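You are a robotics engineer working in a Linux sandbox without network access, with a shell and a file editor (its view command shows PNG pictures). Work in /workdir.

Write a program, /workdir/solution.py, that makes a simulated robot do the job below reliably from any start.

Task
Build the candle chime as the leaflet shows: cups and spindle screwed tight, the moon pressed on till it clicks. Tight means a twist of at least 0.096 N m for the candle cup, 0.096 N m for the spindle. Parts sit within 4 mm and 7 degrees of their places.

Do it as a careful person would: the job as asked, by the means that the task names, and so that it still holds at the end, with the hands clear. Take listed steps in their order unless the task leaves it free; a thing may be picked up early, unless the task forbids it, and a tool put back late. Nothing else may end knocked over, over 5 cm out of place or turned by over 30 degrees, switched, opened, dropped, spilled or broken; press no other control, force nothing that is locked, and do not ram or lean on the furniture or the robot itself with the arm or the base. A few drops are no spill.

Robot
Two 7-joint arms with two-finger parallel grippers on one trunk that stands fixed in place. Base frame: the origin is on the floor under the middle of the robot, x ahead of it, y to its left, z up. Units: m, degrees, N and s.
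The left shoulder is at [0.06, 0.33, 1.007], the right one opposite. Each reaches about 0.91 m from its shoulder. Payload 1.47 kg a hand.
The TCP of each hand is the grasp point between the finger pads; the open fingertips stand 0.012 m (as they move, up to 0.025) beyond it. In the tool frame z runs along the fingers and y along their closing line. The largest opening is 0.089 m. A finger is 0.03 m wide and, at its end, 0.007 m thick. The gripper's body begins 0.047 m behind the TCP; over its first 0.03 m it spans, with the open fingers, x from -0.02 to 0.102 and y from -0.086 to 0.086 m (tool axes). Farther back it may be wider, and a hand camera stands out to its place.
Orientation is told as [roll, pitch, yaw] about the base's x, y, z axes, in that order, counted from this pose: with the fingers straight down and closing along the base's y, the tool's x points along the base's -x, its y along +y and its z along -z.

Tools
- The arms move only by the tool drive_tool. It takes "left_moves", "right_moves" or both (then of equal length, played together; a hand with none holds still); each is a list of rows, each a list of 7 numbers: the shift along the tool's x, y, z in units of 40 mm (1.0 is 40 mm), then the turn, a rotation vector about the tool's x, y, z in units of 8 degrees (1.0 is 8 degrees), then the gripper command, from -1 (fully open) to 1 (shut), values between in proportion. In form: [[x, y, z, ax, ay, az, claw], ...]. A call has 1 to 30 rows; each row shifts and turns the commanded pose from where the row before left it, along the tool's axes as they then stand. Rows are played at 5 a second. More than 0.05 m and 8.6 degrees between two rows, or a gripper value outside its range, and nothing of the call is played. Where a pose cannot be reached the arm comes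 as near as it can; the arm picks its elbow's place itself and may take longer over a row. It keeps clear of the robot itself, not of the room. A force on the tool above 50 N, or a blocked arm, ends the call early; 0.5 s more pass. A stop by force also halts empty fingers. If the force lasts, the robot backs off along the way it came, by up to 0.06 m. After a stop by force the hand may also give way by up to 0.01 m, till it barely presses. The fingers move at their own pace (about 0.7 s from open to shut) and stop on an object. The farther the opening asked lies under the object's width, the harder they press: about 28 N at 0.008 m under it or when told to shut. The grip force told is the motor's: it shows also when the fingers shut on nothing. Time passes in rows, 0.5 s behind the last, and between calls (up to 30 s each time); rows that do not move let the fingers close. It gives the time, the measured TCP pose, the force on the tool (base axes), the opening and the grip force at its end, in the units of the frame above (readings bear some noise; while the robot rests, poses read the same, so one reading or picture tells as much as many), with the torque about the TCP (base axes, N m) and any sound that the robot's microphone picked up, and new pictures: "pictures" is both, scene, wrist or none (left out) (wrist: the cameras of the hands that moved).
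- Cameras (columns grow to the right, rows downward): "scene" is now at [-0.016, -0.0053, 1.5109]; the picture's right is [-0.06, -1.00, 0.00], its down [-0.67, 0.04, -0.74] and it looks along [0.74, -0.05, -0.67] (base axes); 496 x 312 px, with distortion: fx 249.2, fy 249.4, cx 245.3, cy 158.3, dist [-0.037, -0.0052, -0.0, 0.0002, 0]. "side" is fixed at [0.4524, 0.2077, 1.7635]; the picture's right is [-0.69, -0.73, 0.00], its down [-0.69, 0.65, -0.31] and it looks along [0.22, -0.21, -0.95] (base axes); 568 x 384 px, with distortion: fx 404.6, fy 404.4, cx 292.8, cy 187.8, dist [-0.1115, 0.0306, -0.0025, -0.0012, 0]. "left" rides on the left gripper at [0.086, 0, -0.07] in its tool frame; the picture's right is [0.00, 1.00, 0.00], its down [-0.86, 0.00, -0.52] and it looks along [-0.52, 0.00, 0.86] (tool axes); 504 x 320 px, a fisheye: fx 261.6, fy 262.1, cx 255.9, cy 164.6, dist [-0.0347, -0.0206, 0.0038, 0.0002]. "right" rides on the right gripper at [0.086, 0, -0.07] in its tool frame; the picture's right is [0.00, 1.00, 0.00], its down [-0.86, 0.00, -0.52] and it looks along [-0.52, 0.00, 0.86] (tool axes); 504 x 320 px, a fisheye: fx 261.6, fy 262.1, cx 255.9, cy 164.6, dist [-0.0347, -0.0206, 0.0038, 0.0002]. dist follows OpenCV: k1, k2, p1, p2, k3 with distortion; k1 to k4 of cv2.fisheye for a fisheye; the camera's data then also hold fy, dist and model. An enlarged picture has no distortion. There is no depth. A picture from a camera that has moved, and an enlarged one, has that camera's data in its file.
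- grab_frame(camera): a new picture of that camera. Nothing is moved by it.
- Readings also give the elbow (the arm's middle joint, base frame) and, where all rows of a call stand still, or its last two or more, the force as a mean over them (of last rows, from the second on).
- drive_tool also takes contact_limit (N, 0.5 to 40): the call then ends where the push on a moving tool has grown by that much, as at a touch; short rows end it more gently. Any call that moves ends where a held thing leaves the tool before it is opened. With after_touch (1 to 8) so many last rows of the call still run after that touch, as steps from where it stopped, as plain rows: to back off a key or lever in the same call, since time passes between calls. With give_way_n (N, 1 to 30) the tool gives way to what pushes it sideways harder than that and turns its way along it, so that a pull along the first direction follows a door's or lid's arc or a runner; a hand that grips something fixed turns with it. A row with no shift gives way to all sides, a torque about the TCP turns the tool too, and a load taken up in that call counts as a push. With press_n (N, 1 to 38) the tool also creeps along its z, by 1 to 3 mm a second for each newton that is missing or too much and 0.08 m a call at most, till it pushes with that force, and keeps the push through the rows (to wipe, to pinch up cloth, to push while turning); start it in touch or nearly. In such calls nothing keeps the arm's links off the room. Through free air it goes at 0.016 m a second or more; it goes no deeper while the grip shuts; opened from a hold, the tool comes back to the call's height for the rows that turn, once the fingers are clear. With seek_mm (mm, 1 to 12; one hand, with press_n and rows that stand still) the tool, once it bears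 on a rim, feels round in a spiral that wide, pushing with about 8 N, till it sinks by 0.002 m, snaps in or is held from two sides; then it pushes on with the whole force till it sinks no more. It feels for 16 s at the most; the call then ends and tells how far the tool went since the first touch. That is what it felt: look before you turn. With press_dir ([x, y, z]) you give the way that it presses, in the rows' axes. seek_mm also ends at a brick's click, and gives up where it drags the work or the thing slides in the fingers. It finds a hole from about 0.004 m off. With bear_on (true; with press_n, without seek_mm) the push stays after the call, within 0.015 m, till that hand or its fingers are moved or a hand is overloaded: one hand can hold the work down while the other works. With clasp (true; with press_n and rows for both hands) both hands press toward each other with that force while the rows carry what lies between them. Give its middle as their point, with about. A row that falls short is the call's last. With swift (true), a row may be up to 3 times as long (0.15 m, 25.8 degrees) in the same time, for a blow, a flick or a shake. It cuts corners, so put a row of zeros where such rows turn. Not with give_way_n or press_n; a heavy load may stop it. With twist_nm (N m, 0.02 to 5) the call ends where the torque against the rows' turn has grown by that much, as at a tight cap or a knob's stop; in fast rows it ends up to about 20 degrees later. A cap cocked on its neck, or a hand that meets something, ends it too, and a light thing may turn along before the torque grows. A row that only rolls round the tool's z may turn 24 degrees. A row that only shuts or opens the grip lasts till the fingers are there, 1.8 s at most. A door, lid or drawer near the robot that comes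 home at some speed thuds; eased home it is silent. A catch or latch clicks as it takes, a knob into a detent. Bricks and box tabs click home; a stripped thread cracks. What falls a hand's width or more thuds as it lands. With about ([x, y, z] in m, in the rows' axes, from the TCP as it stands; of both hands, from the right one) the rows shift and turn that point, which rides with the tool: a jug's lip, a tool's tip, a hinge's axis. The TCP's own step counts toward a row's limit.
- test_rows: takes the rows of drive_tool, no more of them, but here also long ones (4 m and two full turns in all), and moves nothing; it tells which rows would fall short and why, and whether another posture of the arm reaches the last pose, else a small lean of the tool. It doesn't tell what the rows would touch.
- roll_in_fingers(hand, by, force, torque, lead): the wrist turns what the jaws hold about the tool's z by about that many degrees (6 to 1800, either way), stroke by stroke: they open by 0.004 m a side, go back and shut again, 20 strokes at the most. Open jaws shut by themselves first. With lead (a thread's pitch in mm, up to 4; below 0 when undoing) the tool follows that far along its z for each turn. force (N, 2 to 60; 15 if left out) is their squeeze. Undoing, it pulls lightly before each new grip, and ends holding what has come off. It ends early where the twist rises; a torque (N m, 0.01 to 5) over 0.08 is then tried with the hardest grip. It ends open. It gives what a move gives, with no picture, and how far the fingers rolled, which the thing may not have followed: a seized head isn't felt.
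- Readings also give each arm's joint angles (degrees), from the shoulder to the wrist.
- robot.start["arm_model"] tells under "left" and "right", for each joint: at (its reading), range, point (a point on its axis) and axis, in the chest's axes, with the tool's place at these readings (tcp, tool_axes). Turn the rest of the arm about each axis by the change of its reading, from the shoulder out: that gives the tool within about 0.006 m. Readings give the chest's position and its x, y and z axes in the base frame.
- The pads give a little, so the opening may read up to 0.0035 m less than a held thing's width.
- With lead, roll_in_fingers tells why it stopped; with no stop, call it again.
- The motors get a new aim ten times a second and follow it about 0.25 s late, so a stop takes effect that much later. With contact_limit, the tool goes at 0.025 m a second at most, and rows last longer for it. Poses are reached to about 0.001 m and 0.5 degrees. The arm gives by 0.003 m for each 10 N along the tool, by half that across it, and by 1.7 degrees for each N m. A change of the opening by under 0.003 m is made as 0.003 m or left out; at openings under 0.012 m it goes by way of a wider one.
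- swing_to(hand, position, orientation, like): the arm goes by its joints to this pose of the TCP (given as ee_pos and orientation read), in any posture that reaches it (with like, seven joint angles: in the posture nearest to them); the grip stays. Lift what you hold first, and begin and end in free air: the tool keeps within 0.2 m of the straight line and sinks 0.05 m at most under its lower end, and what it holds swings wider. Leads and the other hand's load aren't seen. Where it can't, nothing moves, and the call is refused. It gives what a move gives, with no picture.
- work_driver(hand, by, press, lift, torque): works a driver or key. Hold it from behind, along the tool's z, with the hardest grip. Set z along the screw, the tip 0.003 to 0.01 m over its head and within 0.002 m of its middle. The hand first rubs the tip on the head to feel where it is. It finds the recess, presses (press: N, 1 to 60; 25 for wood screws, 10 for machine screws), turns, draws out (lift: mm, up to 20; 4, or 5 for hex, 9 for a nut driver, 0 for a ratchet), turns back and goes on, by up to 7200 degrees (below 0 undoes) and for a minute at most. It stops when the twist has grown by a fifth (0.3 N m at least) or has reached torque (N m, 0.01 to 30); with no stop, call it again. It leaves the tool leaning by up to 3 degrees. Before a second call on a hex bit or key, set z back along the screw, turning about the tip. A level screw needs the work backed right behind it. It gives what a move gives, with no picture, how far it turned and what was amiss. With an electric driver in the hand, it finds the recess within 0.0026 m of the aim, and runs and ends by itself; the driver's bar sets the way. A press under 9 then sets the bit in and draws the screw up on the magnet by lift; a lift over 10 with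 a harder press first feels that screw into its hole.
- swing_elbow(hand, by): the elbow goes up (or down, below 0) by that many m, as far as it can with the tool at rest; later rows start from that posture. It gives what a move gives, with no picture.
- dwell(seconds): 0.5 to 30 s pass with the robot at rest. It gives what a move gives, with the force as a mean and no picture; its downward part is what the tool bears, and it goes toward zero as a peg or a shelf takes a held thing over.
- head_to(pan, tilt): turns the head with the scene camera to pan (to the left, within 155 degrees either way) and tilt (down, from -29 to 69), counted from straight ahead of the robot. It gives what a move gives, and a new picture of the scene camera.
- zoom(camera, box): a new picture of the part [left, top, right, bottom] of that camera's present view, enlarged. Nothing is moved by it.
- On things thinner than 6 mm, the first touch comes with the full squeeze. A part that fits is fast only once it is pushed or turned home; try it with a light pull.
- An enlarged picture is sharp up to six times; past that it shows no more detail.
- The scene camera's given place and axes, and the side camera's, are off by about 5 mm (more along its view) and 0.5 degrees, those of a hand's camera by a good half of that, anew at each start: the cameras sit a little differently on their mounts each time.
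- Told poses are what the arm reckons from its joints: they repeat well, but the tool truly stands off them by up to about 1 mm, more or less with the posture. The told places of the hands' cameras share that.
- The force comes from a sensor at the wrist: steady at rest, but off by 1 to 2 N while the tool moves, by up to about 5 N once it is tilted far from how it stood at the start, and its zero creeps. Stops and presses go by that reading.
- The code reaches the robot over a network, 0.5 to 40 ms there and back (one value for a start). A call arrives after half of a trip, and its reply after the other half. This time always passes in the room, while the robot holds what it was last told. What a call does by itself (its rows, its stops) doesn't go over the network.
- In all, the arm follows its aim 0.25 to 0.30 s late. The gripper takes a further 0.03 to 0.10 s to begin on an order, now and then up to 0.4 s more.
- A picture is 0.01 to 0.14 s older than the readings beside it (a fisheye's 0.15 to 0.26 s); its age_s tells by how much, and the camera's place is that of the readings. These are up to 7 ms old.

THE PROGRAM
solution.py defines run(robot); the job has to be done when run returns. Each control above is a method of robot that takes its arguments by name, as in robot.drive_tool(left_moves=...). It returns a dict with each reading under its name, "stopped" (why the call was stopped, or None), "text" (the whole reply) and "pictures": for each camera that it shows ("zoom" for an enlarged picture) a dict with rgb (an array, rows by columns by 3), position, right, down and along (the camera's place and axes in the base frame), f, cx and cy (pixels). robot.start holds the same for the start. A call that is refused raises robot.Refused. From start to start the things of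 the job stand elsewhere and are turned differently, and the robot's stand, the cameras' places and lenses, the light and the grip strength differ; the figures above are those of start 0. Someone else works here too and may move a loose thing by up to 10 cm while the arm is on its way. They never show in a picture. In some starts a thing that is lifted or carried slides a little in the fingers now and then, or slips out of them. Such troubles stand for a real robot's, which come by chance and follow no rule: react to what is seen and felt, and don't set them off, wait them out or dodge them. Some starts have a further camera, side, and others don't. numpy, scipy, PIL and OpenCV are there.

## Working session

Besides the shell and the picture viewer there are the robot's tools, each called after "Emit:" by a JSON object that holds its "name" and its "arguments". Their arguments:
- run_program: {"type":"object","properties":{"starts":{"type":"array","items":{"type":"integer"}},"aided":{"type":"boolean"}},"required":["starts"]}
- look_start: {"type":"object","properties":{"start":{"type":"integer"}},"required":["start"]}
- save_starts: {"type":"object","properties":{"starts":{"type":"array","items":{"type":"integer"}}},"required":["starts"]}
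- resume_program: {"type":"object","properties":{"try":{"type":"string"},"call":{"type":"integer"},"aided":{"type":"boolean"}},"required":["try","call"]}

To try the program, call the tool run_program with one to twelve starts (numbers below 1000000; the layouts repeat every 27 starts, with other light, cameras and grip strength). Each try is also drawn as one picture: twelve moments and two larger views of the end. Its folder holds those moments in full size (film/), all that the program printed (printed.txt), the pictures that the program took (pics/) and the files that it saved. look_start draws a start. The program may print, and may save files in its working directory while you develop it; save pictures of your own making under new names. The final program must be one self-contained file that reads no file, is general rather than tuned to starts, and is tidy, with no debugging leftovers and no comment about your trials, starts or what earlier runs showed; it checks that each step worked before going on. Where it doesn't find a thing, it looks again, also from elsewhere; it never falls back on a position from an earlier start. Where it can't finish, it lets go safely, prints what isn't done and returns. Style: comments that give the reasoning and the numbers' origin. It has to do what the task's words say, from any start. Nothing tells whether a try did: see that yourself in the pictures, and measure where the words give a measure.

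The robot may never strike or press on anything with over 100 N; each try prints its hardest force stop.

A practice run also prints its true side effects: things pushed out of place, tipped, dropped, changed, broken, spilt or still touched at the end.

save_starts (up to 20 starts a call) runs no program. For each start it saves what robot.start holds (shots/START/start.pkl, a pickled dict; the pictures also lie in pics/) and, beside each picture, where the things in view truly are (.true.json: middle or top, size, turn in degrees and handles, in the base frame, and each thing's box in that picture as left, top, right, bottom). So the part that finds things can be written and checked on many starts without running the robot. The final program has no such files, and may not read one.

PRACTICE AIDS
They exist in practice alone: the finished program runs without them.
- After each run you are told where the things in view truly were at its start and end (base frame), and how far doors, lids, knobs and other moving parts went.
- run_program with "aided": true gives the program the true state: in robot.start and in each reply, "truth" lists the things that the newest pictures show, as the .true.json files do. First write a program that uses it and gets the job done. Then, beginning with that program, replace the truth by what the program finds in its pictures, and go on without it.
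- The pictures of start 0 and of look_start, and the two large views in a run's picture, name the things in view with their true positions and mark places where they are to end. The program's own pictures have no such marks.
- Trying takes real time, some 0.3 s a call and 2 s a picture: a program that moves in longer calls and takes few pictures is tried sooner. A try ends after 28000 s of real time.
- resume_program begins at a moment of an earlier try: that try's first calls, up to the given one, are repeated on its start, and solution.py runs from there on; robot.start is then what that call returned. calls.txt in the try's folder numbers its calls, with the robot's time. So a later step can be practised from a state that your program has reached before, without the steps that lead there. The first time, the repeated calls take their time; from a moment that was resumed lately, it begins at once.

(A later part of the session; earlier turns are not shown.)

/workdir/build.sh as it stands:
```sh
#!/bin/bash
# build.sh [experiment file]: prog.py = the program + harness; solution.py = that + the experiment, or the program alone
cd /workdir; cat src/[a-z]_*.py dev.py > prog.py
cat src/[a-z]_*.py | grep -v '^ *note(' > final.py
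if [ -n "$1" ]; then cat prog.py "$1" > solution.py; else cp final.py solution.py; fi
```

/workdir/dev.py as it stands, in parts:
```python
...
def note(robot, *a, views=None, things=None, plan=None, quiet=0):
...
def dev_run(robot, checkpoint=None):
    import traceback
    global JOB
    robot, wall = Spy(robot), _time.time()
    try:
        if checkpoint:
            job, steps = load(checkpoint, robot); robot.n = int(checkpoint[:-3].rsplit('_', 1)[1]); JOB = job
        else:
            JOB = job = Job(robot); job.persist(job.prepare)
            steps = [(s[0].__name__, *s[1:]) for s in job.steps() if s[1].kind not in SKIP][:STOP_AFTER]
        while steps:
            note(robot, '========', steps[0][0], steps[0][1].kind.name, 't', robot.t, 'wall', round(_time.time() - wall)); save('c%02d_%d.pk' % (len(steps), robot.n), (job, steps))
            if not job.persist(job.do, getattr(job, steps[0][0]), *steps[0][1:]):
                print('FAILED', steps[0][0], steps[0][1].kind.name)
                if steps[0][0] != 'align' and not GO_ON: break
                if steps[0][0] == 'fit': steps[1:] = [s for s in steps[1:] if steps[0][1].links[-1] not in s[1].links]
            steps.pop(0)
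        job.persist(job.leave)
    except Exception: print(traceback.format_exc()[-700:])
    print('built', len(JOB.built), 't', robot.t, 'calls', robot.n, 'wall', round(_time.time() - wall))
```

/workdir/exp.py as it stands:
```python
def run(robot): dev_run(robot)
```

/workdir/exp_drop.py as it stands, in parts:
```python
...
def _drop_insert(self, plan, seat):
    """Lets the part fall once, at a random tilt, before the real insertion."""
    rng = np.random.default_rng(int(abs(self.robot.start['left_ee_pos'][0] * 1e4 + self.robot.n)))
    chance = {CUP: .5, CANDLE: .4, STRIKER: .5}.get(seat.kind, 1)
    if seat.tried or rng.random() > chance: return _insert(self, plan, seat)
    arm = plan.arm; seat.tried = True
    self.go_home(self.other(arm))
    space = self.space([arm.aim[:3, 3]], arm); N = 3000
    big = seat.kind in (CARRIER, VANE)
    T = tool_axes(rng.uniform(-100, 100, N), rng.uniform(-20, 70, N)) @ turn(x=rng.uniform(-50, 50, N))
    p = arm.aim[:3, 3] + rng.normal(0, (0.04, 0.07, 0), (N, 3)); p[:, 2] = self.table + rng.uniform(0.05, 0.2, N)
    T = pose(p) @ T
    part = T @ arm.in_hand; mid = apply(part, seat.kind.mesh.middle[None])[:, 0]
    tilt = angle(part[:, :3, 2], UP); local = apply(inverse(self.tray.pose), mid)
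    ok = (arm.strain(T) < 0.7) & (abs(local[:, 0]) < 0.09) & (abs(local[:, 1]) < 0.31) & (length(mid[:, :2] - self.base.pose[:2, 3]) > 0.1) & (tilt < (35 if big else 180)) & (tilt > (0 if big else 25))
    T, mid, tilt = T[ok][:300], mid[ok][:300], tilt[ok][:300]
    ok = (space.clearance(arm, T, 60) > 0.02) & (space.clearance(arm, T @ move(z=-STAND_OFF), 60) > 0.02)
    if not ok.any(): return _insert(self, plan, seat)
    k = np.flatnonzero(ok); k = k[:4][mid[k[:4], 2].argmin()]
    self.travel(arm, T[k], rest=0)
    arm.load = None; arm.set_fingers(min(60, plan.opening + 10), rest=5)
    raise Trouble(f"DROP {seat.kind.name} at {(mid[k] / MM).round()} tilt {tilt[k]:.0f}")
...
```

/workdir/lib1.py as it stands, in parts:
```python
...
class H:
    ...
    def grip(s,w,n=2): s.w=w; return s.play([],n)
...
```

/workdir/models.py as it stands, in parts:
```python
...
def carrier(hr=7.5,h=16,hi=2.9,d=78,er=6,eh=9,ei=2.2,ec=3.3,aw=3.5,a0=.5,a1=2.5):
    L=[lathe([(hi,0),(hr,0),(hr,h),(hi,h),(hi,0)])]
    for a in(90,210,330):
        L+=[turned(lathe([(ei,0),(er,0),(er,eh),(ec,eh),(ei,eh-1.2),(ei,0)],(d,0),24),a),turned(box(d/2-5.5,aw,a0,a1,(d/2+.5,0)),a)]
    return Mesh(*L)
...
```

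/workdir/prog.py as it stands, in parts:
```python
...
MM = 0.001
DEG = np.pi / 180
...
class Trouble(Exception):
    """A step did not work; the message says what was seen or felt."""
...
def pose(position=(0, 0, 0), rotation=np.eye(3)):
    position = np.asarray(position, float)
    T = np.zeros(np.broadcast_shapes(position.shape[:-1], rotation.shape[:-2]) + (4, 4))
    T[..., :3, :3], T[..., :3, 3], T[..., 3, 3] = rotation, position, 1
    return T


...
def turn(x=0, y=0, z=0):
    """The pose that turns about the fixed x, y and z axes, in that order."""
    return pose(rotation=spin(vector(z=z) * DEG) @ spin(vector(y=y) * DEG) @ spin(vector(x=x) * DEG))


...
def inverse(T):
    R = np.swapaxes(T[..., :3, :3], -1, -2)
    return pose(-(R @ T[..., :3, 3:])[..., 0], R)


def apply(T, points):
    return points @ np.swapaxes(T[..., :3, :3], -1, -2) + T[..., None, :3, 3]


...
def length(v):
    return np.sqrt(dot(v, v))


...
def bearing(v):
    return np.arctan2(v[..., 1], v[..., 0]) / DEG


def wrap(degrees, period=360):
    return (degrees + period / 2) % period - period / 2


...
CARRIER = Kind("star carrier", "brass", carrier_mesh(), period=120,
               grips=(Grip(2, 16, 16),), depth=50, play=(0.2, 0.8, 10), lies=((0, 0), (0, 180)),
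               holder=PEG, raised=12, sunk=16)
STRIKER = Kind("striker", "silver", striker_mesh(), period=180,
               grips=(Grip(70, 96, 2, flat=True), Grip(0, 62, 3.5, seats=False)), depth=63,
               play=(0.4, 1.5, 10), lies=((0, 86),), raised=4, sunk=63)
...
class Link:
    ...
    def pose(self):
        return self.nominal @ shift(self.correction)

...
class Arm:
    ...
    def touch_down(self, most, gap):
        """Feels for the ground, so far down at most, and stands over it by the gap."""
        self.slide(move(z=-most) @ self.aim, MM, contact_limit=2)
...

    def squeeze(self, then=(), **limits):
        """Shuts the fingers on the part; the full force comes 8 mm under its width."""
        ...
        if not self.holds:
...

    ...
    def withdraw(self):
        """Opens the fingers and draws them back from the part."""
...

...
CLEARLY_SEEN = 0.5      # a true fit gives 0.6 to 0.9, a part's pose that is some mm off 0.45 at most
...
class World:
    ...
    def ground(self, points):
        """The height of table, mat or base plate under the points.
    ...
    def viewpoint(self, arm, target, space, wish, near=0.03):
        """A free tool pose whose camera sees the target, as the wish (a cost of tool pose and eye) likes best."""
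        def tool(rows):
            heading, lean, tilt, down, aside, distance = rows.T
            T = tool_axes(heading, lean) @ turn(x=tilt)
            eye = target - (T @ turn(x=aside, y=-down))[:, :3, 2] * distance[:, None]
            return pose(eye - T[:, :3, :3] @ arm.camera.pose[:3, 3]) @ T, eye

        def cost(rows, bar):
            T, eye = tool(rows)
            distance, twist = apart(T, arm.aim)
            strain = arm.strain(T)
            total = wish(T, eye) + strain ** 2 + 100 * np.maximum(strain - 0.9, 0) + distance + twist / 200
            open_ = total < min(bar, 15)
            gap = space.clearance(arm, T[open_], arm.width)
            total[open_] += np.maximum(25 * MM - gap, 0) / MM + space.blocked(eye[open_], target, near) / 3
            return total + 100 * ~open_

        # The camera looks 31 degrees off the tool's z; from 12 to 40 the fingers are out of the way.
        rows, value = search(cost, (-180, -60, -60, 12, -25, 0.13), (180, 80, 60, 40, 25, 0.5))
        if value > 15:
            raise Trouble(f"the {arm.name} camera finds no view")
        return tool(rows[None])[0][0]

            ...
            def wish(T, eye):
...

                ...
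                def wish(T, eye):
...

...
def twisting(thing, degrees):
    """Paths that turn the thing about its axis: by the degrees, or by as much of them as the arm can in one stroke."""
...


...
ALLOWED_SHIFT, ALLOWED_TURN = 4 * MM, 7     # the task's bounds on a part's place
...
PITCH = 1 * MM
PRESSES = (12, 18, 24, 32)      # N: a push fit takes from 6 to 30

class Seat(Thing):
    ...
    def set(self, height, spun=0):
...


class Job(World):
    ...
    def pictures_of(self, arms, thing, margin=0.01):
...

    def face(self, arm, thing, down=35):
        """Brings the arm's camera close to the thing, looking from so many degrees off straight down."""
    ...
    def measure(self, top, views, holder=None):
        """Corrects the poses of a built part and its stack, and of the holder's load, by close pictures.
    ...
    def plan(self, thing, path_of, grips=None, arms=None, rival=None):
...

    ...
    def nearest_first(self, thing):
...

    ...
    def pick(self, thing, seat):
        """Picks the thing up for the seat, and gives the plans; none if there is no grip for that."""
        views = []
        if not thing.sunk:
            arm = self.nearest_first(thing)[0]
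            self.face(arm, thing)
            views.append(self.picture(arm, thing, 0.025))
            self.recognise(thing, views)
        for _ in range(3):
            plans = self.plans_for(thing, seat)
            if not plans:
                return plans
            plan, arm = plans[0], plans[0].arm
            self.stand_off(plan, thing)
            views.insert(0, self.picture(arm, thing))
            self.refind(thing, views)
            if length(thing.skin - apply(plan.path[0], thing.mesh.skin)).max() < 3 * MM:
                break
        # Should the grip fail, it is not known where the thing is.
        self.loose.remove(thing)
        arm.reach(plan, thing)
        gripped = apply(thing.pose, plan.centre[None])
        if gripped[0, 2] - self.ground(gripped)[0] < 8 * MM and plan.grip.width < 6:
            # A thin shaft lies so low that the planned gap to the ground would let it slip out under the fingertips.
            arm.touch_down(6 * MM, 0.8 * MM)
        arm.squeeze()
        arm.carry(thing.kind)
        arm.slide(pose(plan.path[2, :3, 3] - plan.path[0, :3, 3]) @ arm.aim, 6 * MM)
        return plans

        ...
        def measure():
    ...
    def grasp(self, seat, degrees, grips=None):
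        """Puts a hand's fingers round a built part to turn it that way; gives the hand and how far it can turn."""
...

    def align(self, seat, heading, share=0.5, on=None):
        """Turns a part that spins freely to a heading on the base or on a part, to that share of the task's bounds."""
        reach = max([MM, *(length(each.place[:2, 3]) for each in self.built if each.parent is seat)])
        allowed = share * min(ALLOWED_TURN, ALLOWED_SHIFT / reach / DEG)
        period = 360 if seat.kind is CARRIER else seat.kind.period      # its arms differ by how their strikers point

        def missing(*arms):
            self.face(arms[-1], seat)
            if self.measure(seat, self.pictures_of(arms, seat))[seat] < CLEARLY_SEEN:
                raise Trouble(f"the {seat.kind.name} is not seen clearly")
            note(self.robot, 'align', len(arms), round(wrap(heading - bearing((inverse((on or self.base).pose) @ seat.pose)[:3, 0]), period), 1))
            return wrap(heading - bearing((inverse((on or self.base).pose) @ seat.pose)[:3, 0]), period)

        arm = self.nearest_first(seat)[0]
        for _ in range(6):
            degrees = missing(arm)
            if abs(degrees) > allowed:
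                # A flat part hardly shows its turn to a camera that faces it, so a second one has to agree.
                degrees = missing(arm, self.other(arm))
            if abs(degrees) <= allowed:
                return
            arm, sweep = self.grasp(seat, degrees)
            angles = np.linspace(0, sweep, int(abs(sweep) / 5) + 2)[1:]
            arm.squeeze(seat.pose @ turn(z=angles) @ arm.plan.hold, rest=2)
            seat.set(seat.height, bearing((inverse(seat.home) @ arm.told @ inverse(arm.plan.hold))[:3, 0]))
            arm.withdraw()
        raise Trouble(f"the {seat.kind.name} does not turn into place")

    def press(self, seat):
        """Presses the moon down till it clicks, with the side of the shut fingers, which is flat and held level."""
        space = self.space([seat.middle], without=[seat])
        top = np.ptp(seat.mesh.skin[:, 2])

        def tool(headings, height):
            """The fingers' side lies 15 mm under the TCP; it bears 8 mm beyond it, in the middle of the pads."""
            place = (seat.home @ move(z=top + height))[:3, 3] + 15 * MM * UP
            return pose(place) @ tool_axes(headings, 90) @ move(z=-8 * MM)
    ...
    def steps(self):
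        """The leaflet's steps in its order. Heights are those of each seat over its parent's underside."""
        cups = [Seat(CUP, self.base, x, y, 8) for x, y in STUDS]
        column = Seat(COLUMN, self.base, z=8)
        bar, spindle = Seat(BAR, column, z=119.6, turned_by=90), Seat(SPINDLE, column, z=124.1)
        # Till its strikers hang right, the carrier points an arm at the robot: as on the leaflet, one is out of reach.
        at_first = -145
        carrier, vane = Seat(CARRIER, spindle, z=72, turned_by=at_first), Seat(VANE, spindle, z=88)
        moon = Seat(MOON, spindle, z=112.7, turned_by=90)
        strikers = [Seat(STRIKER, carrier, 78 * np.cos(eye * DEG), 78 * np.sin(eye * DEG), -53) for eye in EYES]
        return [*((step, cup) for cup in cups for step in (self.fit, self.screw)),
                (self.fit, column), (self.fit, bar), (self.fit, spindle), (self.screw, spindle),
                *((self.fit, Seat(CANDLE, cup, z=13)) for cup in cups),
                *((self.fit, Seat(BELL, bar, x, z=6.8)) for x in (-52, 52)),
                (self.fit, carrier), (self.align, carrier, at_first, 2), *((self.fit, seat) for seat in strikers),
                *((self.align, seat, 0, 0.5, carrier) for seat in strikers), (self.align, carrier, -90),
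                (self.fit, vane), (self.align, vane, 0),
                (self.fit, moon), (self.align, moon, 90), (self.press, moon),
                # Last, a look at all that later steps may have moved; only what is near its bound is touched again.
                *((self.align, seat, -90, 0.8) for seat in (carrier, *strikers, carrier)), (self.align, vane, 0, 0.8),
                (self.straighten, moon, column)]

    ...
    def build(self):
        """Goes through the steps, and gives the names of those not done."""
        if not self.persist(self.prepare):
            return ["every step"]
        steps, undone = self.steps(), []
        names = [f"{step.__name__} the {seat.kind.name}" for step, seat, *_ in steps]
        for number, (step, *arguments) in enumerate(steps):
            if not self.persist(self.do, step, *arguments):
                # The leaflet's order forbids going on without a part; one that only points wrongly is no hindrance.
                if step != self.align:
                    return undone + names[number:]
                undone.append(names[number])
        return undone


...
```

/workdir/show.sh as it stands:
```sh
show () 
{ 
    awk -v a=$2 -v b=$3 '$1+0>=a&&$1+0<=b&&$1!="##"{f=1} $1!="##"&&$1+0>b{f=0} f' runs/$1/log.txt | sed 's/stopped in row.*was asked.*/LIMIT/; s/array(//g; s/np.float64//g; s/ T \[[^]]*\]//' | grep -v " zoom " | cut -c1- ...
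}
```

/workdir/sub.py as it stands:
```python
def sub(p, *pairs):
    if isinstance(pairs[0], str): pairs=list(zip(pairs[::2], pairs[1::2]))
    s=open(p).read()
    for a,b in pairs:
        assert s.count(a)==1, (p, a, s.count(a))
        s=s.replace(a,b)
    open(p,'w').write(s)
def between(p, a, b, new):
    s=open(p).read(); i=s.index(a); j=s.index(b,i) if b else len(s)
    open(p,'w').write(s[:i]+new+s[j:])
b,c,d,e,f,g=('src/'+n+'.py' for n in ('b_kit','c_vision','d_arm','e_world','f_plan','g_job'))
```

```bash
cd /workdir; cat > ed8.py <<'EOF'
from sub import *
between(g, "    def align(self, seat, heading", "    def press(self, seat):", '''    def align(self, seat, heading, share=0.7):
        """Turns a part that spins freely to a heading, to that share of the task's bounds; tells if it had to.

        Headings count on the base, but a striker's on the carrier that it goes round with.
        """
        reach = max([MM, *(length(each.place[:2, 3]) for each in self.built if each.parent is seat)])
        allowed = share * min(ALLOWED_TURN, ALLOWED_SHIFT / reach / DEG)
        period = 360 if seat.kind is CARRIER else seat.kind.period      # its arms differ by how their strikers point
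        frame, arms = seat.parent if seat.kind is STRIKER else self.base, self.nearest_first(seat)
        for touches in range(6):
            # A flat part hardly shows its turn to a camera that faces it, so two look.
            for arm in arms:
                self.face(arm, seat)
            if self.measure(seat, self.pictures_of(arms, seat))[seat] < CLEARLY_SEEN:
                raise Trouble(f"the {seat.kind.name} is not seen clearly")
            degrees = wrap(heading - bearing((inverse(frame.pose) @ seat.pose)[:3, 0]), period)
            note(self.robot, 'align', seat.kind.name, round(degrees, 1))
            # Once touched it is turned nearer, lest the next look's noise call for another touch.
            if abs(degrees) <= allowed * (0.7 if touches else 1):
                return touches > 0
            if frame is not self.base and not self.plan(seat, twisting(seat, degrees)):
                self.align(frame, WITHIN_REACH, 2)
            arm, sweep = self.grasp(seat, degrees)
            angles = np.linspace(0, sweep, int(abs(sweep) / 2.5) + 2)[1:]   # slowly, or the strikers swing and spin
            arm.squeeze(seat.pose @ turn(z=angles) @ arm.plan.hold, rest=2)
            seat.set(seat.height, bearing((inverse(seat.home) @ arm.told @ inverse(arm.plan.hold))[:3, 0]))
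            arm.withdraw()
        raise Trouble(f"the {seat.kind.name} does not turn into place")

    def arrange(self, carrier, heading):
        """Aligns strikers and carrier. A touch of one may turn another, so it ends with a round that needs none."""
        for _ in range(4):
            touched = [self.align(seat, 0, 0.6) for seat in self.built if seat.parent is carrier]
            if not self.align(carrier, heading) and not any(touched):
                return
        raise Trouble("the strikers keep turning")

''')
sub(g, """PRESSES = (12""", """WITHIN_REACH = -145     # a heading of the carrier with an arm toward the robot; as on the leaflet, one eye is too far
PRESSES = (12""", """        # Till its strikers hang right, the carrier points an arm at the robot: as on the leaflet, one is out of reach.
        at_first = -145
""", "", "turned_by=at_first)", "turned_by=WITHIN_REACH)",
"""(self.align, carrier, at_first, 2), *((self.fit, seat) for seat in strikers),
                *((self.align, seat, 0, 0.5, carrier) for seat in strikers), (self.align, carrier, -90),
""", """(self.align, carrier, WITHIN_REACH, 2),
                *((self.fit, striker) for striker in strikers), (self.arrange, carrier, -90),
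""", """                # Last, a look at all that later steps may have moved; only what is near its bound is touched again.
                *((self.align, seat, -90, 0.8) for seat in (carrier, *strikers, carrier)), (self.align, vane, 0, 0.8),
""", """                # Last, a look at all that later steps may have moved.
                (self.arrange, carrier, -90), (self.align, carrier, -90, 0.9), (self.align, vane, 0),
""", "if step != self.align:", "if step not in (self.align, self.arrange):")
sub(g, """        gripped = apply(thing.pose, plan.centre[None])
        if gripped[0, 2] - self.ground(gripped)[0] < 8 * MM and plan.grip.width < 6:
            # A thin shaft lies so low that the planned gap to the ground would let it slip out under the fingertips.
            arm.touch_down(6 * MM, 0.8 * MM)
""", """        gripped = apply(thing.pose, plan.centre[None])
        if gripped[0, 2] - self.ground(gripped)[0] < 9 * MM and abs(thing.pose[2, 2]) < 0.5:
            # A slim part lies so low that, with the planned gap to the ground, the fingertips may ride up over it.
            arm.touch_down(5 * MM, 0.8 * MM)
            plan.hold = inverse(thing.pose) @ arm.aim
""")
sub(e, """            total = wish(T, eye) + strain ** 2 + 100 * np.maximum(strain - 0.9, 0) + distance + twist / 200
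""", """            total = wish(T, eye) + strain ** 2 + 100 * np.maximum(strain - 0.9, 0) + distance + twist / 200
            total += (np.maximum(rows[:, 3] - 25, 0) / 10) ** 2
""", """        # The camera looks 31 degrees off the tool's z; from 12 to 40 the fingers are out of the way.
""", """        # The camera looks 31 degrees off the tool's z; the fingertips show at 40, so under 25 they are out of the way.
""")
sub('dev.py', "if steps[0][0] != 'align' and", "if steps[0][0] not in ('align', 'arrange') and")
EOF
python3 ed8.py && ./build.sh exp.py && awk 'length>120 && !/^ *note\(/ {print FILENAME": "FNR}' src/*.py; python3 -c "import prog"; grep -h "^## plan cup\|^## refind cup" runs/032_start6*/log.txt | head -20
```

```text
## refind cup 0.86 [608.86  97.34 763.77] tilt 0.1 yaw 0
## plan cup left w 21 cost 0.4 lean 19 head [ 37. -10.] centre [ 0.   0.  25.3] op 36
## refind cup 0.76 [609.16  97.22 764.16] tilt 0.1 yaw 0
## plan cup left w 21 cost 3.0 lean 22 head [  9. -60.] centre [ 0.   0.  24.7] op 37
## refind cup 0.75 [ 539.28 -208.25  763.45] tilt 0.3 yaw 0
## plan cup right w 21 cost 0.1 lean 16 head [-71.   6.] centre [ 0.   0.  24.4] op 34
## refind cup 0.67 [ 539.66 -208.03  764.08] tilt 0.1 yaw 0
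## plan cup right w 21 cost 1.9 lean 18 head [ 73. -33.] centre [ 0.  0. 25.] op 36
## refind cup 0.75 [ 558.54 -272.38  763.54] tilt 0.2 yaw 0
## plan cup right w 21 cost 0.1 lean 6 head [100.   3.] centre [ 0.   0.  24.1] op 35
## refind cup 0.63 [ 558.82 -272.28  763.56] tilt 0.5 yaw 0
## plan cup left w 21 cost 0.3 lean 11 head [  51. -109.] centre [ 0.   0.  24.6] op 37
## refind cup 0.75 [730.12 336.39 764.27] tilt 0.2 yaw 0
## plan cup left w 21 cost 0.1 lean 10 head [-70. -22.] centre [ 0.   0.  24.4] op 35
## refind cup 0.49 [729.32 337.04 764.63] tilt 0.3 yaw 0
## plan cup right w 21 cost 0.1 lean -0 head [ 81. -79.] centre [ 0.   0.  23.9] op 37
## refind cup 0.77 [510.93 -14.33 755.05] tilt 0.1 yaw 0
## plan cup right w 21 cost 0.5 lean 24 head [164.   2.] centre [ 0.   0.  24.2] op 33
## refind cup 0.56 [511.46 -13.84 755.22] tilt 0.1 yaw 0
## plan cup left w 21 cost 3.0 lean 23 head [ 13. -65.] centre [ 0.   0.  24.4] op 33
```

```bash
cd /workdir; sed -i 's/chance = {CUP: .5, CANDLE: .4, STRIKER: .5}.get(seat.kind, 1)/chance = {CUP: .2, CANDLE: .3, STRIKER: .6, BELL: .5}.get(seat.kind, .8)/' exp_drop.py; ./build.sh exp_drop.py; rm -rf src_v9; cp -r src src_v9
```

```text
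(no output)
```

Emit:
{"name": "run_program", "arguments": {"starts": [57,61,63,66], "aided": true}}

```text
start 57: the program ran to its end; ended at 4780 s after 1718 calls; force stops 0; side effects: none; picture: runs/033_start57/film.png
truly, at the start (base frame, m): chime candle middle [0.587, 0.29, 0.798], turned -90.0 degrees; chime candle middle [0.637, 0.29, 0.798], turned -90.0 degrees; chime candle middle [0.687, 0.29, 0.798], turned -90.0 degrees; chime candle middle [0.737, 0.29, 0.798], turned -90.0 degrees; chime column middle [0.667, 0.22, 0.819], turned -90.0 degrees; bell bar middle [0.837, -0.04, 0.776], turned -90.0 degrees; dome bell middle [0.529, -0.159, 0.755], turned -119.0 degrees; dome bell middle [0.616, -0.206, 0.757], turned 116.0 degrees; star carrier middle [0.782, -0.255, 0.769], turned -90.0 degrees; star striker middle [0.582, -0.375, 0.8], turned -105.0 degrees; vane wheel middle [0.792, 0.2, 0.771], turned -90.0 degrees; candle cup middle [0.55, 0.321, 0.764], turned 88.0 degrees; candle cup middle [0.729, 0.115, 0.764], turned 1.0 degrees; candle cup middle [0.515, -0.051, 0.755], turned 57.0 degrees; candle cup middle [0.59, -0.283, 0.764], turned 16.0 degrees; spindle middle [0.652, -0.3, 0.81], turned -90.0 degrees
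truly, at the end (base frame, m): chime candle middle [0.735, 0.003, 0.818], turned -94.0 degrees; chime candle middle [0.734, -0.084, 0.818], turned -147.0 degrees; chime candle middle [0.649, 0.003, 0.818], turned -99.0 degrees; chime candle middle [0.649, -0.083, 0.818], turned -125.0 degrees; chime column middle [0.692, -0.04, 0.825], turned 179.0 degrees; bell bar middle [0.797, -0.111, 0.755], turned -82.0 degrees; dome bell middle [0.527, -0.159, 0.754], turned -122.0 degrees; dome bell middle [0.616, -0.206, 0.757], turned 116.0 degrees; star carrier middle [0.681, -0.057, 0.963], turned 148.0 degrees; star striker middle [0.769, -0.043, 0.949], turned -93.0 degrees; star striker middle [0.654, 0.027, 0.949], turned -91.0 degrees; star striker middle [0.563, 0.223, 0.753], turned 77.0 degrees; vane wheel middle [0.692, -0.04, 0.981], turned 0.0 degrees; candle cup middle [0.648, -0.083, 0.773], turned 163.0 degrees; candle cup middle [0.735, 0.002, 0.773], turned -67.0 degrees; candle cup middle [0.734, -0.084, 0.773], turned 119.0 degrees
call 351 trouble: DROP column at [659. 253. 899.] tilt 46
call 419 trouble: the column has slipped too far in the fingers
call 489 trouble: the bell bar has left the fingers
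call 512 trouble: no hand can get at the bell bar
call 603 trouble: no hand can get at a bell bar
call 672 trouble: no hand can get at the bell bar
call 746 trouble: no hand can get at a bell bar
FAILED fit bell bar
call 777 trouble: DROP spindle at [ 754. -258.  866.] tilt 39
call 1037 trouble: DROP star carrier at [ 743. -263.  843.] tilt 34
call 1133 trouble: DROP striker at [ 698. -304.  840.] tilt 26
call 1159 trouble: the striker is no longer where it was seen
call 1237 trouble: DROP striker at [ 657. -223.  873.] tilt 42
call 1266 trouble: the striker is no longer where it was seen
call 1342 trouble: no hand can get at a striker
call 1367 trouble: the striker is no longer where it was seen
call 1446 trouble: the striker has left the fingers
FAILED fit striker
call 1518 trouble: DROP vane wheel at [724. 113. 843.] tilt 25
call 1540 trouble: the vane wheel is no longer where it was seen
call 1611 trouble: the moon is not seen between the fingers
built 15 t 4780.2 calls 1718 wall 8074

start 61: the program ran to its end; ended at 3020 s after 1304 calls; force stops 0; side effects: none; picture: runs/033_start61/film.png
truly, at the start (base frame, m): chime candle middle [0.587, 0.34, 0.798], turned -90.0 degrees; chime candle middle [0.637, 0.34, 0.798], turned -90.0 degrees; chime candle middle [0.687, 0.34, 0.798], turned -90.0 degrees; chime candle middle [0.737, 0.34, 0.798], turned -90.0 degrees; chime column middle [0.667, 0.27, 0.819], turned -90.0 degrees; bell bar middle [0.837, 0.01, 0.776], turned -90.0 degrees; dome bell middle [0.678, 0.175, 0.757], turned -124.0 degrees; dome bell middle [0.523, -0.261, 0.753], turned 110.0 degrees; star carrier middle [0.782, -0.205, 0.769], turned -90.0 degrees; star striker middle [0.582, -0.325, 0.8], turned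 -105.0 degrees; star striker middle [0.642, -0.325, 0.8], turned -85.0 degrees; star striker middle [0.702, -0.325, 0.8], turned -65.0 degrees; vane wheel middle [0.792, 0.25, 0.771], turned -90.0 degrees; candle cup middle [0.602, 0.432, 0.755], turned 107.0 degrees; candle cup middle [0.509, 0.246, 0.755], turned 150.0 degrees; candle cup middle [0.553, -0.138, 0.764], turned -148.0 degrees
truly, at the end (base frame, m): chime candle middle [0.735, 0.051, 0.818], turned 89.0 degrees; chime candle middle [0.735, -0.035, 0.818], turned -152.0 degrees; chime candle middle [0.65, 0.052, 0.818], turned -73.0 degrees; chime candle middle [0.649, -0.034, 0.818], turned -55.0 degrees; chime column middle [0.693, 0.009, 0.825], turned -180.0 degrees; bell bar middle [0.693, 0.009, 0.894], turned -90.0 degrees; dome bell middle [0.694, -0.043, 0.893], turned -48.0 degrees; dome bell middle [0.693, 0.061, 0.893], turned 37.0 degrees; star carrier middle [0.683, 0.025, 0.962], turned 30.0 degrees; star striker middle [0.771, 0.008, 0.95], turned -91.0 degrees; star striker middle [0.655, 0.075, 0.95], turned 90.0 degrees; star striker middle [0.653, -0.059, 0.95], turned 90.0 degrees; vane wheel middle [0.693, 0.008, 0.981], turned -134.0 degrees; candle cup middle [0.649, -0.034, 0.773], turned -179.0 degrees; candle cup middle [0.649, 0.052, 0.773], turned 145.0 degrees; candle cup middle [0.735, 0.051, 0.773], turned 34.0 degrees
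call 50 trouble: DROP cup at [627. -93. 807.] tilt 29
call 258 trouble: DROP cup at [623. 196. 858.] tilt 65
call 510 trouble: DROP spindle at [ 697. -182.  909.] tilt 35
call 1041 trouble: DROP vane wheel at [757. 226. 873.] tilt 16
call 1108 trouble: DROP moon at [ 744. -243.  833.] tilt 44
call 1138 trouble: the fingers shut to 0 mm instead of 14
call 1170 trouble: the fingers shut to 6 mm instead of 14
built 19 t 3020.1 calls 1304 wall 4404

start 63: the program ran to its end; ended at 1348 s after 526 calls; force stops 0; side effects: chime bar is still touched; picture: runs/033_start63/film.png
truly, at the start (base frame, m): chime candle middle [0.587, 0.19, 0.798], turned -90.0 degrees; chime candle middle [0.637, 0.19, 0.798], turned -90.0 degrees; chime candle middle [0.687, 0.19, 0.798], turned -90.0 degrees; chime candle middle [0.737, 0.19, 0.798], turned -90.0 degrees; chime column middle [0.667, 0.12, 0.819], turned -90.0 degrees; bell bar middle [0.837, -0.14, 0.776], turned -90.0 degrees; dome bell middle [0.569, -0.003, 0.757], turned 122.0 degrees; dome bell middle [0.524, -0.267, 0.754], turned -43.0 degrees; star carrier middle [0.782, -0.355, 0.769], turned -90.0 degrees; star striker middle [0.582, -0.475, 0.8], turned -105.0 degrees; star striker middle [0.642, -0.475, 0.8], turned -85.0 degrees; star striker middle [0.702, -0.475, 0.8], turned -65.0 degrees; vane wheel middle [0.792, 0.1, 0.771], turned -90.0 degrees; candle cup middle [0.659, 0.293, 0.755], turned 24.0 degrees; candle cup middle [0.705, 0.052, 0.764], turned -134.0 degrees; candle cup middle [0.66, -0.345, 0.764], turned -96.0 degrees
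truly, at the end (base frame, m): chime candle middle [0.587, 0.19, 0.798], turned -90.0 degrees; chime candle middle [0.637, 0.19, 0.798], turned -90.0 degrees; chime candle middle [0.687, 0.19, 0.798], turned -90.0 degrees; chime candle middle [0.737, 0.19, 0.798], turned -90.0 degrees; chime column middle [0.692, -0.14, 0.825], turned 180.0 degrees; bell bar middle [0.795, -0.164, 0.783], turned -83.0 degrees; dome bell middle [0.569, -0.003, 0.757], turned 122.0 degrees; dome bell middle [0.524, -0.267, 0.754], turned -43.0 degrees; star carrier middle [0.782, -0.355, 0.769], turned -90.0 degrees; star striker middle [0.582, -0.475, 0.8], turned -105.0 degrees; star striker middle [0.642, -0.475, 0.8], turned -85.0 degrees; star striker middle [0.702, -0.475, 0.8], turned -65.0 degrees; vane wheel middle [0.792, 0.1, 0.771], turned -90.0 degrees; candle cup middle [0.648, -0.183, 0.773], turned 131.0 degrees; candle cup middle [0.734, -0.097, 0.773], turned 61.0 degrees; candle cup middle [0.648, -0.097, 0.773], turned -148.0 degrees
call 51 trouble: DROP cup at [648.   0. 793.] tilt 32
call 293 trouble: DROP cup at [634. 168. 916.] tilt 28
call 458 trouble: DROP bell bar at [ 790. -185.  880.] tilt 39
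call 486 trouble: the bell bar is no longer where it was seen
call 526 trouble: the right hand finds no free way
call 526 trouble: the right hand finds no free way
call 526 trouble: the right hand finds no free way
FAILED fit bell bar
call 526 trouble: the right hand finds no free way
call 526 trouble: the right hand finds no free way
call 526 trouble: the right hand finds no free way
call 526 trouble: the right hand finds no free way
call 526 trouble: the right hand finds no free way
FAILED fit spindle
call 526 trouble: the right hand finds no free way
call 526 trouble: the right hand finds no free way
call 526 trouble: the right hand finds no free way
call 526 trouble: the right hand finds no free way
call 526 trouble: the right hand finds no free way
FAILED fit candle
call 526 trouble: the right hand finds no free way
call 526 trouble: the right hand finds no free way
call 526 trouble: the right hand finds no free way
call 526 trouble: the right hand finds no free way
call 526 trouble: the right hand finds no free way
FAILED fit candle
call 526 trouble: the right hand finds no free way
call 526 trouble: the right hand finds no free way
call 526 trouble: the right hand finds no free way
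call 526 trouble: the right hand finds no free way
call 526 trouble: the right hand finds no free way
FAILED fit candle
call 526 trouble: the right hand finds no free way
call 526 trouble: the right hand finds no free way
call 526 trouble: the right hand finds no free way
call 526 trouble: the right hand finds no free way
call 526 trouble: the right hand finds no free way
FAILED fit candle
call 526 trouble: the right hand finds no free way
call 526 trouble: the right hand finds no free way
call 526 trouble: the right hand finds no free way
call 526 trouble: the right hand finds no free way
call 526 trouble: the right hand finds no free way
built 5 t 1347.8 calls 526 wall 2216

start 66: the program ran to its end; ended at 3409 s after 1397 calls; force stops 0; side effects: none; picture: runs/033_start66/film.png
truly, at the start (base frame, m): chime candle middle [0.587, 0.34, 0.798], turned -90.0 degrees; chime candle middle [0.637, 0.34, 0.798], turned -90.0 degrees; chime candle middle [0.687, 0.34, 0.798], turned -90.0 degrees; chime candle middle [0.737, 0.34, 0.798], turned -90.0 degrees; chime column middle [0.667, 0.27, 0.819], turned -90.0 degrees; bell bar middle [0.837, 0.01, 0.776], turned -90.0 degrees; dome bell middle [0.569, 0.164, 0.757], turned -120.0 degrees; dome bell middle [0.521, -0.16, 0.753], turned 151.0 degrees; star carrier middle [0.782, -0.205, 0.769], turned -90.0 degrees; star striker middle [0.582, -0.325, 0.8], turned -105.0 degrees; star striker middle [0.642, -0.325, 0.8], turned -85.0 degrees; star striker middle [0.702, -0.325, 0.8], turned -65.0 degrees; vane wheel middle [0.792, 0.25, 0.771], turned -90.0 degrees; candle cup middle [0.79, 0.344, 0.764], turned 44.0 degrees; candle cup middle [0.516, 0.033, 0.755], turned -100.0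 degrees; candle cup middle [0.66, -0.124, 0.764], turned -170.0 degrees
truly, at the end (base frame, m): chime candle middle [0.736, 0.051, 0.818], turned 59.0 degrees; chime candle middle [0.735, -0.035, 0.818], turned -138.0 degrees; chime candle middle [0.651, 0.052, 0.818], turned -103.0 degrees; chime candle middle [0.649, -0.034, 0.818], turned 66.0 degrees; chime column middle [0.693, 0.009, 0.825], turned 90.0 degrees; bell bar middle [0.693, 0.009, 0.894], turned -91.0 degrees; dome bell middle [0.694, 0.06, 0.893], turned 93.0 degrees; dome bell middle [0.693, -0.043, 0.893], turned 49.0 degrees; star carrier middle [0.683, 0.026, 0.962], turned 29.0 degrees; star striker middle [0.77, 0.008, 0.95], turned -90.0 degrees; star striker middle [0.655, 0.076, 0.95], turned -91.0 degrees; star striker middle [0.653, -0.058, 0.95], turned 89.0 degrees; vane wheel middle [0.693, 0.009, 0.981], turned -46.0 degrees; candle cup middle [0.65, 0.052, 0.773], turned 77.0 degrees; candle cup middle [0.735, -0.035, 0.773], turned 114.0 degrees; candle cup middle [0.736, 0.051, 0.773], turned 148.0 degrees
call 326 trouble: DROP column at [627. 124. 853.] tilt 27
call 411 trouble: DROP bell bar at [761.  86. 843.] tilt 70
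call 584 trouble: DROP candle at [617. 285. 882.] tilt 39
call 611 trouble: the fingers are stopped on their way to the candle
call 750 trouble: DROP candle at [730. 152. 827.] tilt 42
call 874 trouble: DROP star carrier at [ 755. -179.  908.] tilt 23
call 966 trouble: DROP striker at [ 623. -173.  833.] tilt 37
call 1038 trouble: DROP striker at [630. -95. 848.] tilt 37
call 1205 trouble: DROP vane wheel at [739. 270. 892.] tilt 21
built 19 t 3409.3 calls 1397 wall 5178
```

```bash
cd /workdir; . ./show.sh; show 033_start57 478 620 230 | grep -v "^[0-9]* t .* [lr] [0-9]*  p .*w 0.0[0-9]* j .*\]  $" | head -70; echo; show 033_start63 484 526 230 | head -75
```

```text
## recognise bell bar 187 [-0.01 -0.01  1.  ] 188 [-0.01 -0.01  1.  ]
## refind bell bar 0.87 [837.38 -39.05 775.49] tilt 0.5 yaw 90
## plan bell bar right w 10 cost 2.6 lean 33 head [-3. -3.] centre [-52.    0.   16.9] op 24
## refind bell bar 0.83 [837.38 -39.75 776.29] tilt 0.7 yaw 90
485 t 1197.2 r 12 {'contact_limit': 5} p [0.8332, -0.0922, 0.7965] F [-0.2, -0.2, 0.3] w 0.0243 j [34, 68, -28, 57, 17, 28, 20]  
489 t 1205.2 r 11  p [0.7802, -0.0924, 0.9099] F [-0.3, -0.2, -0.2] w 0.0 j [45, 47, -34, 79, 16, 30, 18] stopped in row 4 (right hand): the held thing left the tool; the commanded pose is now the measured one 
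## TROUBLE the bell bar has left the fingers
## measure   {'base': (0.76, 812), 'colu': (0.67, 571)} base [692.7  -40.07 749.65] -1.2 ('lean', [0.1, 0.1])) obs [[ 0.6, -0. , -0.8])]
## check bell bar None evidence 0 [0. 0. 0.] [0. 0. 0.]
## recognise bell bar 146 [-0.96  0.03 -0.27] 108 [ 0.99 -0.03 -0.15]
## refind bell bar 0.86 [791.61 -52.97 755.59] tilt 105.4 yaw -92
## plan bell bar
## plan bell bar
## plan bell bar
## plan bell bar
## plan bell bar
## plan bell bar
## plan bell bar
## nudge right 18.9 [ 803.58 -149.96  785.04] [ 796.1  -120.91  785.04] [ 0.38  0.6  -0.7 ]
## TROUBLE no hand can get at the bell bar
529 swing_elbow {'hand': 'left', 'by': 0.10843592007748426} 1327.8 [95, 56, -79, 122, -53, -12, 104] [0.6223, 0.0564, 0.8938] 
532 swing_elbow {'hand': 'left', 'by': 0.16858712942512577} 1333.6 [90, 58, -50, 115, 67, -23, -6] [0.6184, 0.0227, 0.8805] 
## no way left 60 None
535 swing_elbow {'hand': 'left', 'by': 0.09322863967666528} 1338.5 [86, 34, -69, 122, -62, 0, 94] [0.6253, 0.0884, 0.9141] 
538 swing_to {'hand': 'left', 'position': [0.59, 0.39611999999999997, 1.047], 'orientation': [0, 0, 180], 'like': [-8, 20, 0, 85, 0, 75, -8]} 1345.7 [-13, 11, 6, 90, -1, 79, -6] [0.5902, 0.3959, 1.0472] 
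## measure   {'base': (0.83, 563), 'colu': (0.71, 454)} base [691.83 -39.31 749.59] -1.4 ('lean', [ 0. , -0.4])) obs [[-0.1, -0.3, -0.8])]
## check bell bar None evidence 0 [0. 0. 0.] [0. 0. 0.]
## recognise bell bar 176 [-0.96  0.03 -0.28] 50 [ 0.18  0.01 -0.98]
## refind bell bar 0.81 [790.54 -54.74 757.36] tilt 106.0 yaw -92
## plan bell bar right w 10 cost 3.8 lean 90 head [179.  -4.] centre [52.   0.  15.2] op 19
## refind bell bar 0.74 [790.86 -54.09 755.48] tilt 106.0 yaw -92
## plan bell bar
## plan bell bar
## plan bell bar
## plan bell bar
## plan bell bar
## plan bell bar
## plan bell bar
## nudge right 7.7 [782.33 -43.02 785.8 ] [ 788.2  -142.84  785.8 ] [ 0.29  0.6  -0.75]
552 t 1445.2 r 12 {'contact_limit': 5} p [0.7826, -0.0428, 0.7853] F [0.1, 0.1, 0.9] w 0.0 j [22, 62, -10, 64, 64, 41, -105]  
553 t 1447.7 r 15 {'contact_limit': 2} p [0.7824, -0.043, 0.778] F [-0.1, -0.1, 1.5] w 0.0 j [21, 62, -9, 63, 64, 40, -105] LIMIT
555 t 1454.5 r 26 {'contact_limit': 6} p [0.7877, -0.1382, 0.7789] F [-0.2, -0.2, 0.8] w 0.0 j [13, 59, -8, 68, 64, 45, -113] LIMIT
## recognise bell bar 170 [-0.96 -0.09 -0.27] 45 [ 0.1   0.02 -0.99]
## refind bell bar 0.81 [796.69 -96.68 755.78] tilt 105.9 yaw -85
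## plan bell bar
## plan bell bar
## plan bell bar
## plan bell bar
## plan bell bar
## plan bell bar
## plan bell bar
## nudge right 7.5 [787.47 -82.03 786.2 ] [ 791.92 -142.46  786.2 ] [ 0.3   0.53 -0.79]
576 t 1545.9 r 12 {'contact_limit': 5} p [0.7879, -0.0833, 0.7866] F [0.0, -0.1, 0.8] w 0.0 j [16, 59, -4, 66, 52, 38, -114]  
577 t 1548.3 r 15 {'contact_limit': 2} p [0.7886, -0.0832, 0.7801] F [-0.4, 0.0, 1.4] w 0.0 j [16, 60, -4, 66, 52, 38, -115] LIMIT
579 t 1553.6 r 15 {'contact_limit': 6} p [0.7908, -0.1413, 0.7811] F [-0.1, -0.1, 0.7] w 0.0 j [11, 58, -3, 68, 52, 41, -119]  
## recognise bell bar 184 [-0.96 -0.09 -0.27] 124 [ 0.99  0.09 -0.05]
## refind bell bar 0.84 [796.77 -97.11 755.98] tilt 105.6 yaw -85
## plan bell bar
## plan bell bar
## plan bell bar
## plan bell bar
## plan bell bar
## plan bell bar
## plan bell bar
## nudge right 6.5 [787.   -90.15 785.33] [ 790.75 -177.39  785.33] [ 0.36  0.63 -0.69]
599 t 1644.4 r 12 {'contact_limit': 5} p [0.7862, -0.09, 0.7842] F [0.1, -0.1, 0.7] w 0.0 j [15, 58, -3, 71, 70, 37, -114]  
600 t 1646.8 r 15 {'contact_limit': 2} p [0.7863, -0.0897, 0.7776] F [0.1, -0.3, 1.3] w 0.0 j [14, 59, -3, 71, 70, 37, -115] LIMIT
602 t 1651.6 r 22 {'contact_limit': 6} p [0.79, -0.1464, 0.7787] F [0.0, -0.7, 0.8] w 0.0 j [9, 58, -3, 72, 69, 41, -118] LIMIT
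## TROUBLE no hand can get at a bell bar

484 t 1165.5 r 1  p [0.7755, -0.2564, 0.8298] F [-0.27, -0.18, -0.83] w 0.0356 j [-10, 49, 8, 79, 56, 47, -86]  
485 t 1170.4 r 21  p [0.6762, -0.1219, 0.9739] F [-1.02, 0.2, -0.12] w 0.0356 j [37, 37, -24, 67, 4, 75, 101]  
## refind bell bar 0.23 [ 683.3  -139.81  907.  ] tilt 1.7 yaw 68
## TROUBLE the bell bar is no longer where it was seen
487 t 1174.8 r 11  p [0.5892, -0.3961, 1.0462] F [-1.0, 0.2, 0.0] w 0.0356 j [11, 11, -21, 91, 4, 78, -10]  
491 t 1177.8 l 10  p [0.6412, 0.1615, 1.1349] F [-0.21, 0.37, -1.97] w 0.0284 j [5, 9, 15, 86, -10, 64, 22]  
493 t 1180.5 l 9  p [0.6261, -0.0563, 1.1176] F [-0.01, 0.34, -2.27] w 0.0284 j [27, 29, 19, 62, -25, 71, 42]  
495 t 1183.8 l 12  p [0.5887, 0.3963, 1.0478] F [-0.5, -0.1, -1.6] w 0.0284 j [-10, 11, 4, 90, -1, 79, -7]  
496 t 1186.0 r 7  p [0.6433, -0.5123, 1.1229] F [-0.27, 0.04, -0.19] w 0.0356 j [2, 10, -24, 88, 12, 61, -26]  
498 t 1188.8 r 10  p [0.6412, -0.2458, 1.1311] F [-0.64, 0.35, -0.35] w 0.0356 j [19, 4, -11, 93, -2, 61, 7]  
500 t 1190.5 r 5  p [0.59, -0.3959, 1.0476] F [-0.9, 0.2, -0.4] w 0.0356 j [13, 11, -22, 91, 5, 78, -10]  
501 t 1198.0 l 16  p [0.6543, -0.0888, 0.9364] F [2.9, -2.22, 0.82] w 0.0284 j [11, 44, 21, 75, 38, 50, 30]  
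502 t 1200.8 r 9  p [0.6565, -0.2009, 0.9252] F [-0.42, 0.19, -0.63] w 0.0356 j [6, 32, -9, 86, 45, 74, -19]  
## measure   {'base': (0.83, 814), 'colu': (0.77, 757)} base [ 691.67 -139.92  749.08] -1.2 ('lean', [-0. , -0.1])) obs [[ 0.1,  0.6, -0.9])]
## check bell bar None evidence 0 [0. 0. 0.] [0. 0. 0.]
506 t 1217.1 r 9  p [0.756, -0.1837, 0.877] F [-0.28, -0.1, -1.27] w 0.0356 j [2, 48, -4, 72, 61, 64, -8]  
## recognise bell bar 127 [ 0.07 -0.1   0.99] 133 [ 0.05 -0.03  1.  ]
## refind bell bar 0.76 [ 789.68 -161.17  764.45] tilt 6.5 yaw 96
## plan bell bar right w 10 cost 3.2 lean 21 head [ -5. -13.] centre [-52.    0.   16.7] op 23
508 t 1250.3 l 13  p [0.589, 0.3954, 1.0468] F [-0.8, -0.4, -1.5] w 0.0284 j [-10, 11, 3, 90, -1, 79, -7]  
509 t 1251.3 r 1  p [0.7559, -0.1841, 0.8771] F [-0.43, -0.08, -0.97] w 0.0235 j [2, 48, -4, 72, 61, 64, -8]  
510 t 1254.0 r 10  p [0.7851, -0.2182, 0.8323] F [-0.55, -0.19, -0.3] w 0.0235 j [26, 52, -27, 72, 29, 45, 0]  
## refind bell bar 0.63 [ 790.99 -165.73  772.28] tilt 5.2 yaw 97
## plan bell bar right w 10 cost 5.0 lean -25 head [-132. -140.] centre [-52.    0.   17.3] op 24
## plan bell bar
## plan bell bar
## plan bell bar right w 10 cost 5.7 lean 17 head [35. 35.] centre [52.   0.  18.3] op 19
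## plan bell bar left w 10 cost 0.6 lean 70 head [0. 0.] centre [-52.    0.   15.6] op 26
## plan bell bar
## plan bell bar right w 10 cost 4.9 lean 29 head [47. 47.] centre [-52.    0.   17.6] op 26
## plan bell bar left w 10 cost 0.3 lean 33 head [-4. -4.] centre [52.   0.  15.8] op 22
## plan bell bar
512 t 1284.8 r 1  p [0.7851, -0.2181, 0.8323] F [-0.53, 0.02, -0.31] w 0.0235 j [26, 52, -27, 72, 29, 45, 0]  
513 t 1288.5 r 15  p [0.7398, -0.258, 0.8872] F [-0.9, 0.4, -0.5] w 0.0235 j [27, 46, -39, 76, 50, 64, 87]  
514 swing_elbow {'hand': 'right', 'by': 0.01933552180346987} 1289.6 [16, 41, -21, 78, 36, 58, 93] [0.7397, -0.2581, 0.8868] 
515 t 1290.8 r 3  p [0.7392, -0.2576, 0.8865] F [-0.52, -0.03, -0.39] w 0.0235 j [16, 41, -21, 78, 36, 58, 93]  
516 t 1292.5 r 6  p [0.7747, -0.2489, 0.8348] F [-0.39, 0.06, -0.62] w 0.0235 j [14, 51, -20, 70, 44, 55, 112]  
## refind bell bar 0.54 [ 791.2  -163.8   771.94] tilt 7.5 yaw 97
## plan bell bar right w 10 cost 1.6 lean 25 head [ 2. -6.] centre [-52.    0.   16.3] op 24
518 t 1323.3 r 1  p [0.7747, -0.2489, 0.8348] F [-0.78, 0.05, -0.7] w 0.0235 j [14, 51, -20, 70, 44, 55, 112]  
519 t 1328.7 r 23  p [0.7864, -0.2148, 0.8435] F [-0.51, 0.36, -0.62] w 0.0235 j [15, 49, -8, 71, 4, 43, 6]  
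## refind bell bar 0.63 [ 792.81 -163.5   770.28] tilt 15.8 yaw 97
521 t 1333.5 r 2  p [0.7999, -0.2136, 0.8358] F [-0.6, 0.4, -0.2] w 0.0235 j [13, 63, -7, 44, 4, 64, 6]  
522 t 1336.5 r 12 {'contact_limit': 5} p [0.8072, -0.2143, 0.7894] F [-0.5, 0.2, -0.1] w 0.0235 j [12, 70, -7, 39, 4, 62, 6]  
523 t 1337.7 r 1  p [0.8071, -0.2141, 0.7893] F [-0.61, 0.41, -0.23] w 0.0105 j [12, 70, -7, 39, 4, 62, 6]  
524 t 1338.8 r 3  p [0.8074, -0.2144, 0.804] F [-0.9, 0.3, -1.9] w 0.0105 j [12, 69, -7, 38, 4, 64, 6]  
525 t 1342.8 l 13  p [0.6374, -0.0784, 0.8956] F [2.7, -1.5, 0.7] w 0.0284 j [2, 40, 34, 95, 51, 27, -24]  
## no way right 60 None
## no way right 120 None
526 t 1347.8 l 13  p [0.5912, 0.3961, 1.0466] F [-0.7, 0.0, -1.1] w 0.0284 j [-12, 11, 5, 90, -1, 78, -6]  
## no way right 120 None
## no way right 240 None
## TROUBLE the right hand finds no free way
## set_down 0.1 [  -0.05    0.15    0.      0.      0.   -129.22  167.72    0.  ]
## no way right 60 None
## no way right 120 None
## no way right 120 None
## no way right 240 None
## TROUBLE the right hand finds no free way
## set_down 0.1 [-0.05  0.15  0.    0.    0.   48.27 -7.4   0.8 ]
## no way right 60 None
## no way right 120 None
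## no way right 120 None
## no way right 240 None
## TROUBLE the right hand finds no free way
## ======== fit spindle t 1347.8 wall 2031
## set_down 0.1 [  -0.04    0.16    0.      0.      0.   -131.    102.23    0.04]
## no way right 60 None
## no way right 120 None
## no way right 120 None
## no way right 240 None
## TROUBLE the right hand finds no free way
## set_down 0.1 [ -0.03   0.15   0.     0.     0.   158.33 -64.89   0.04]
## no way right 60 None
## no way right 120 None
```

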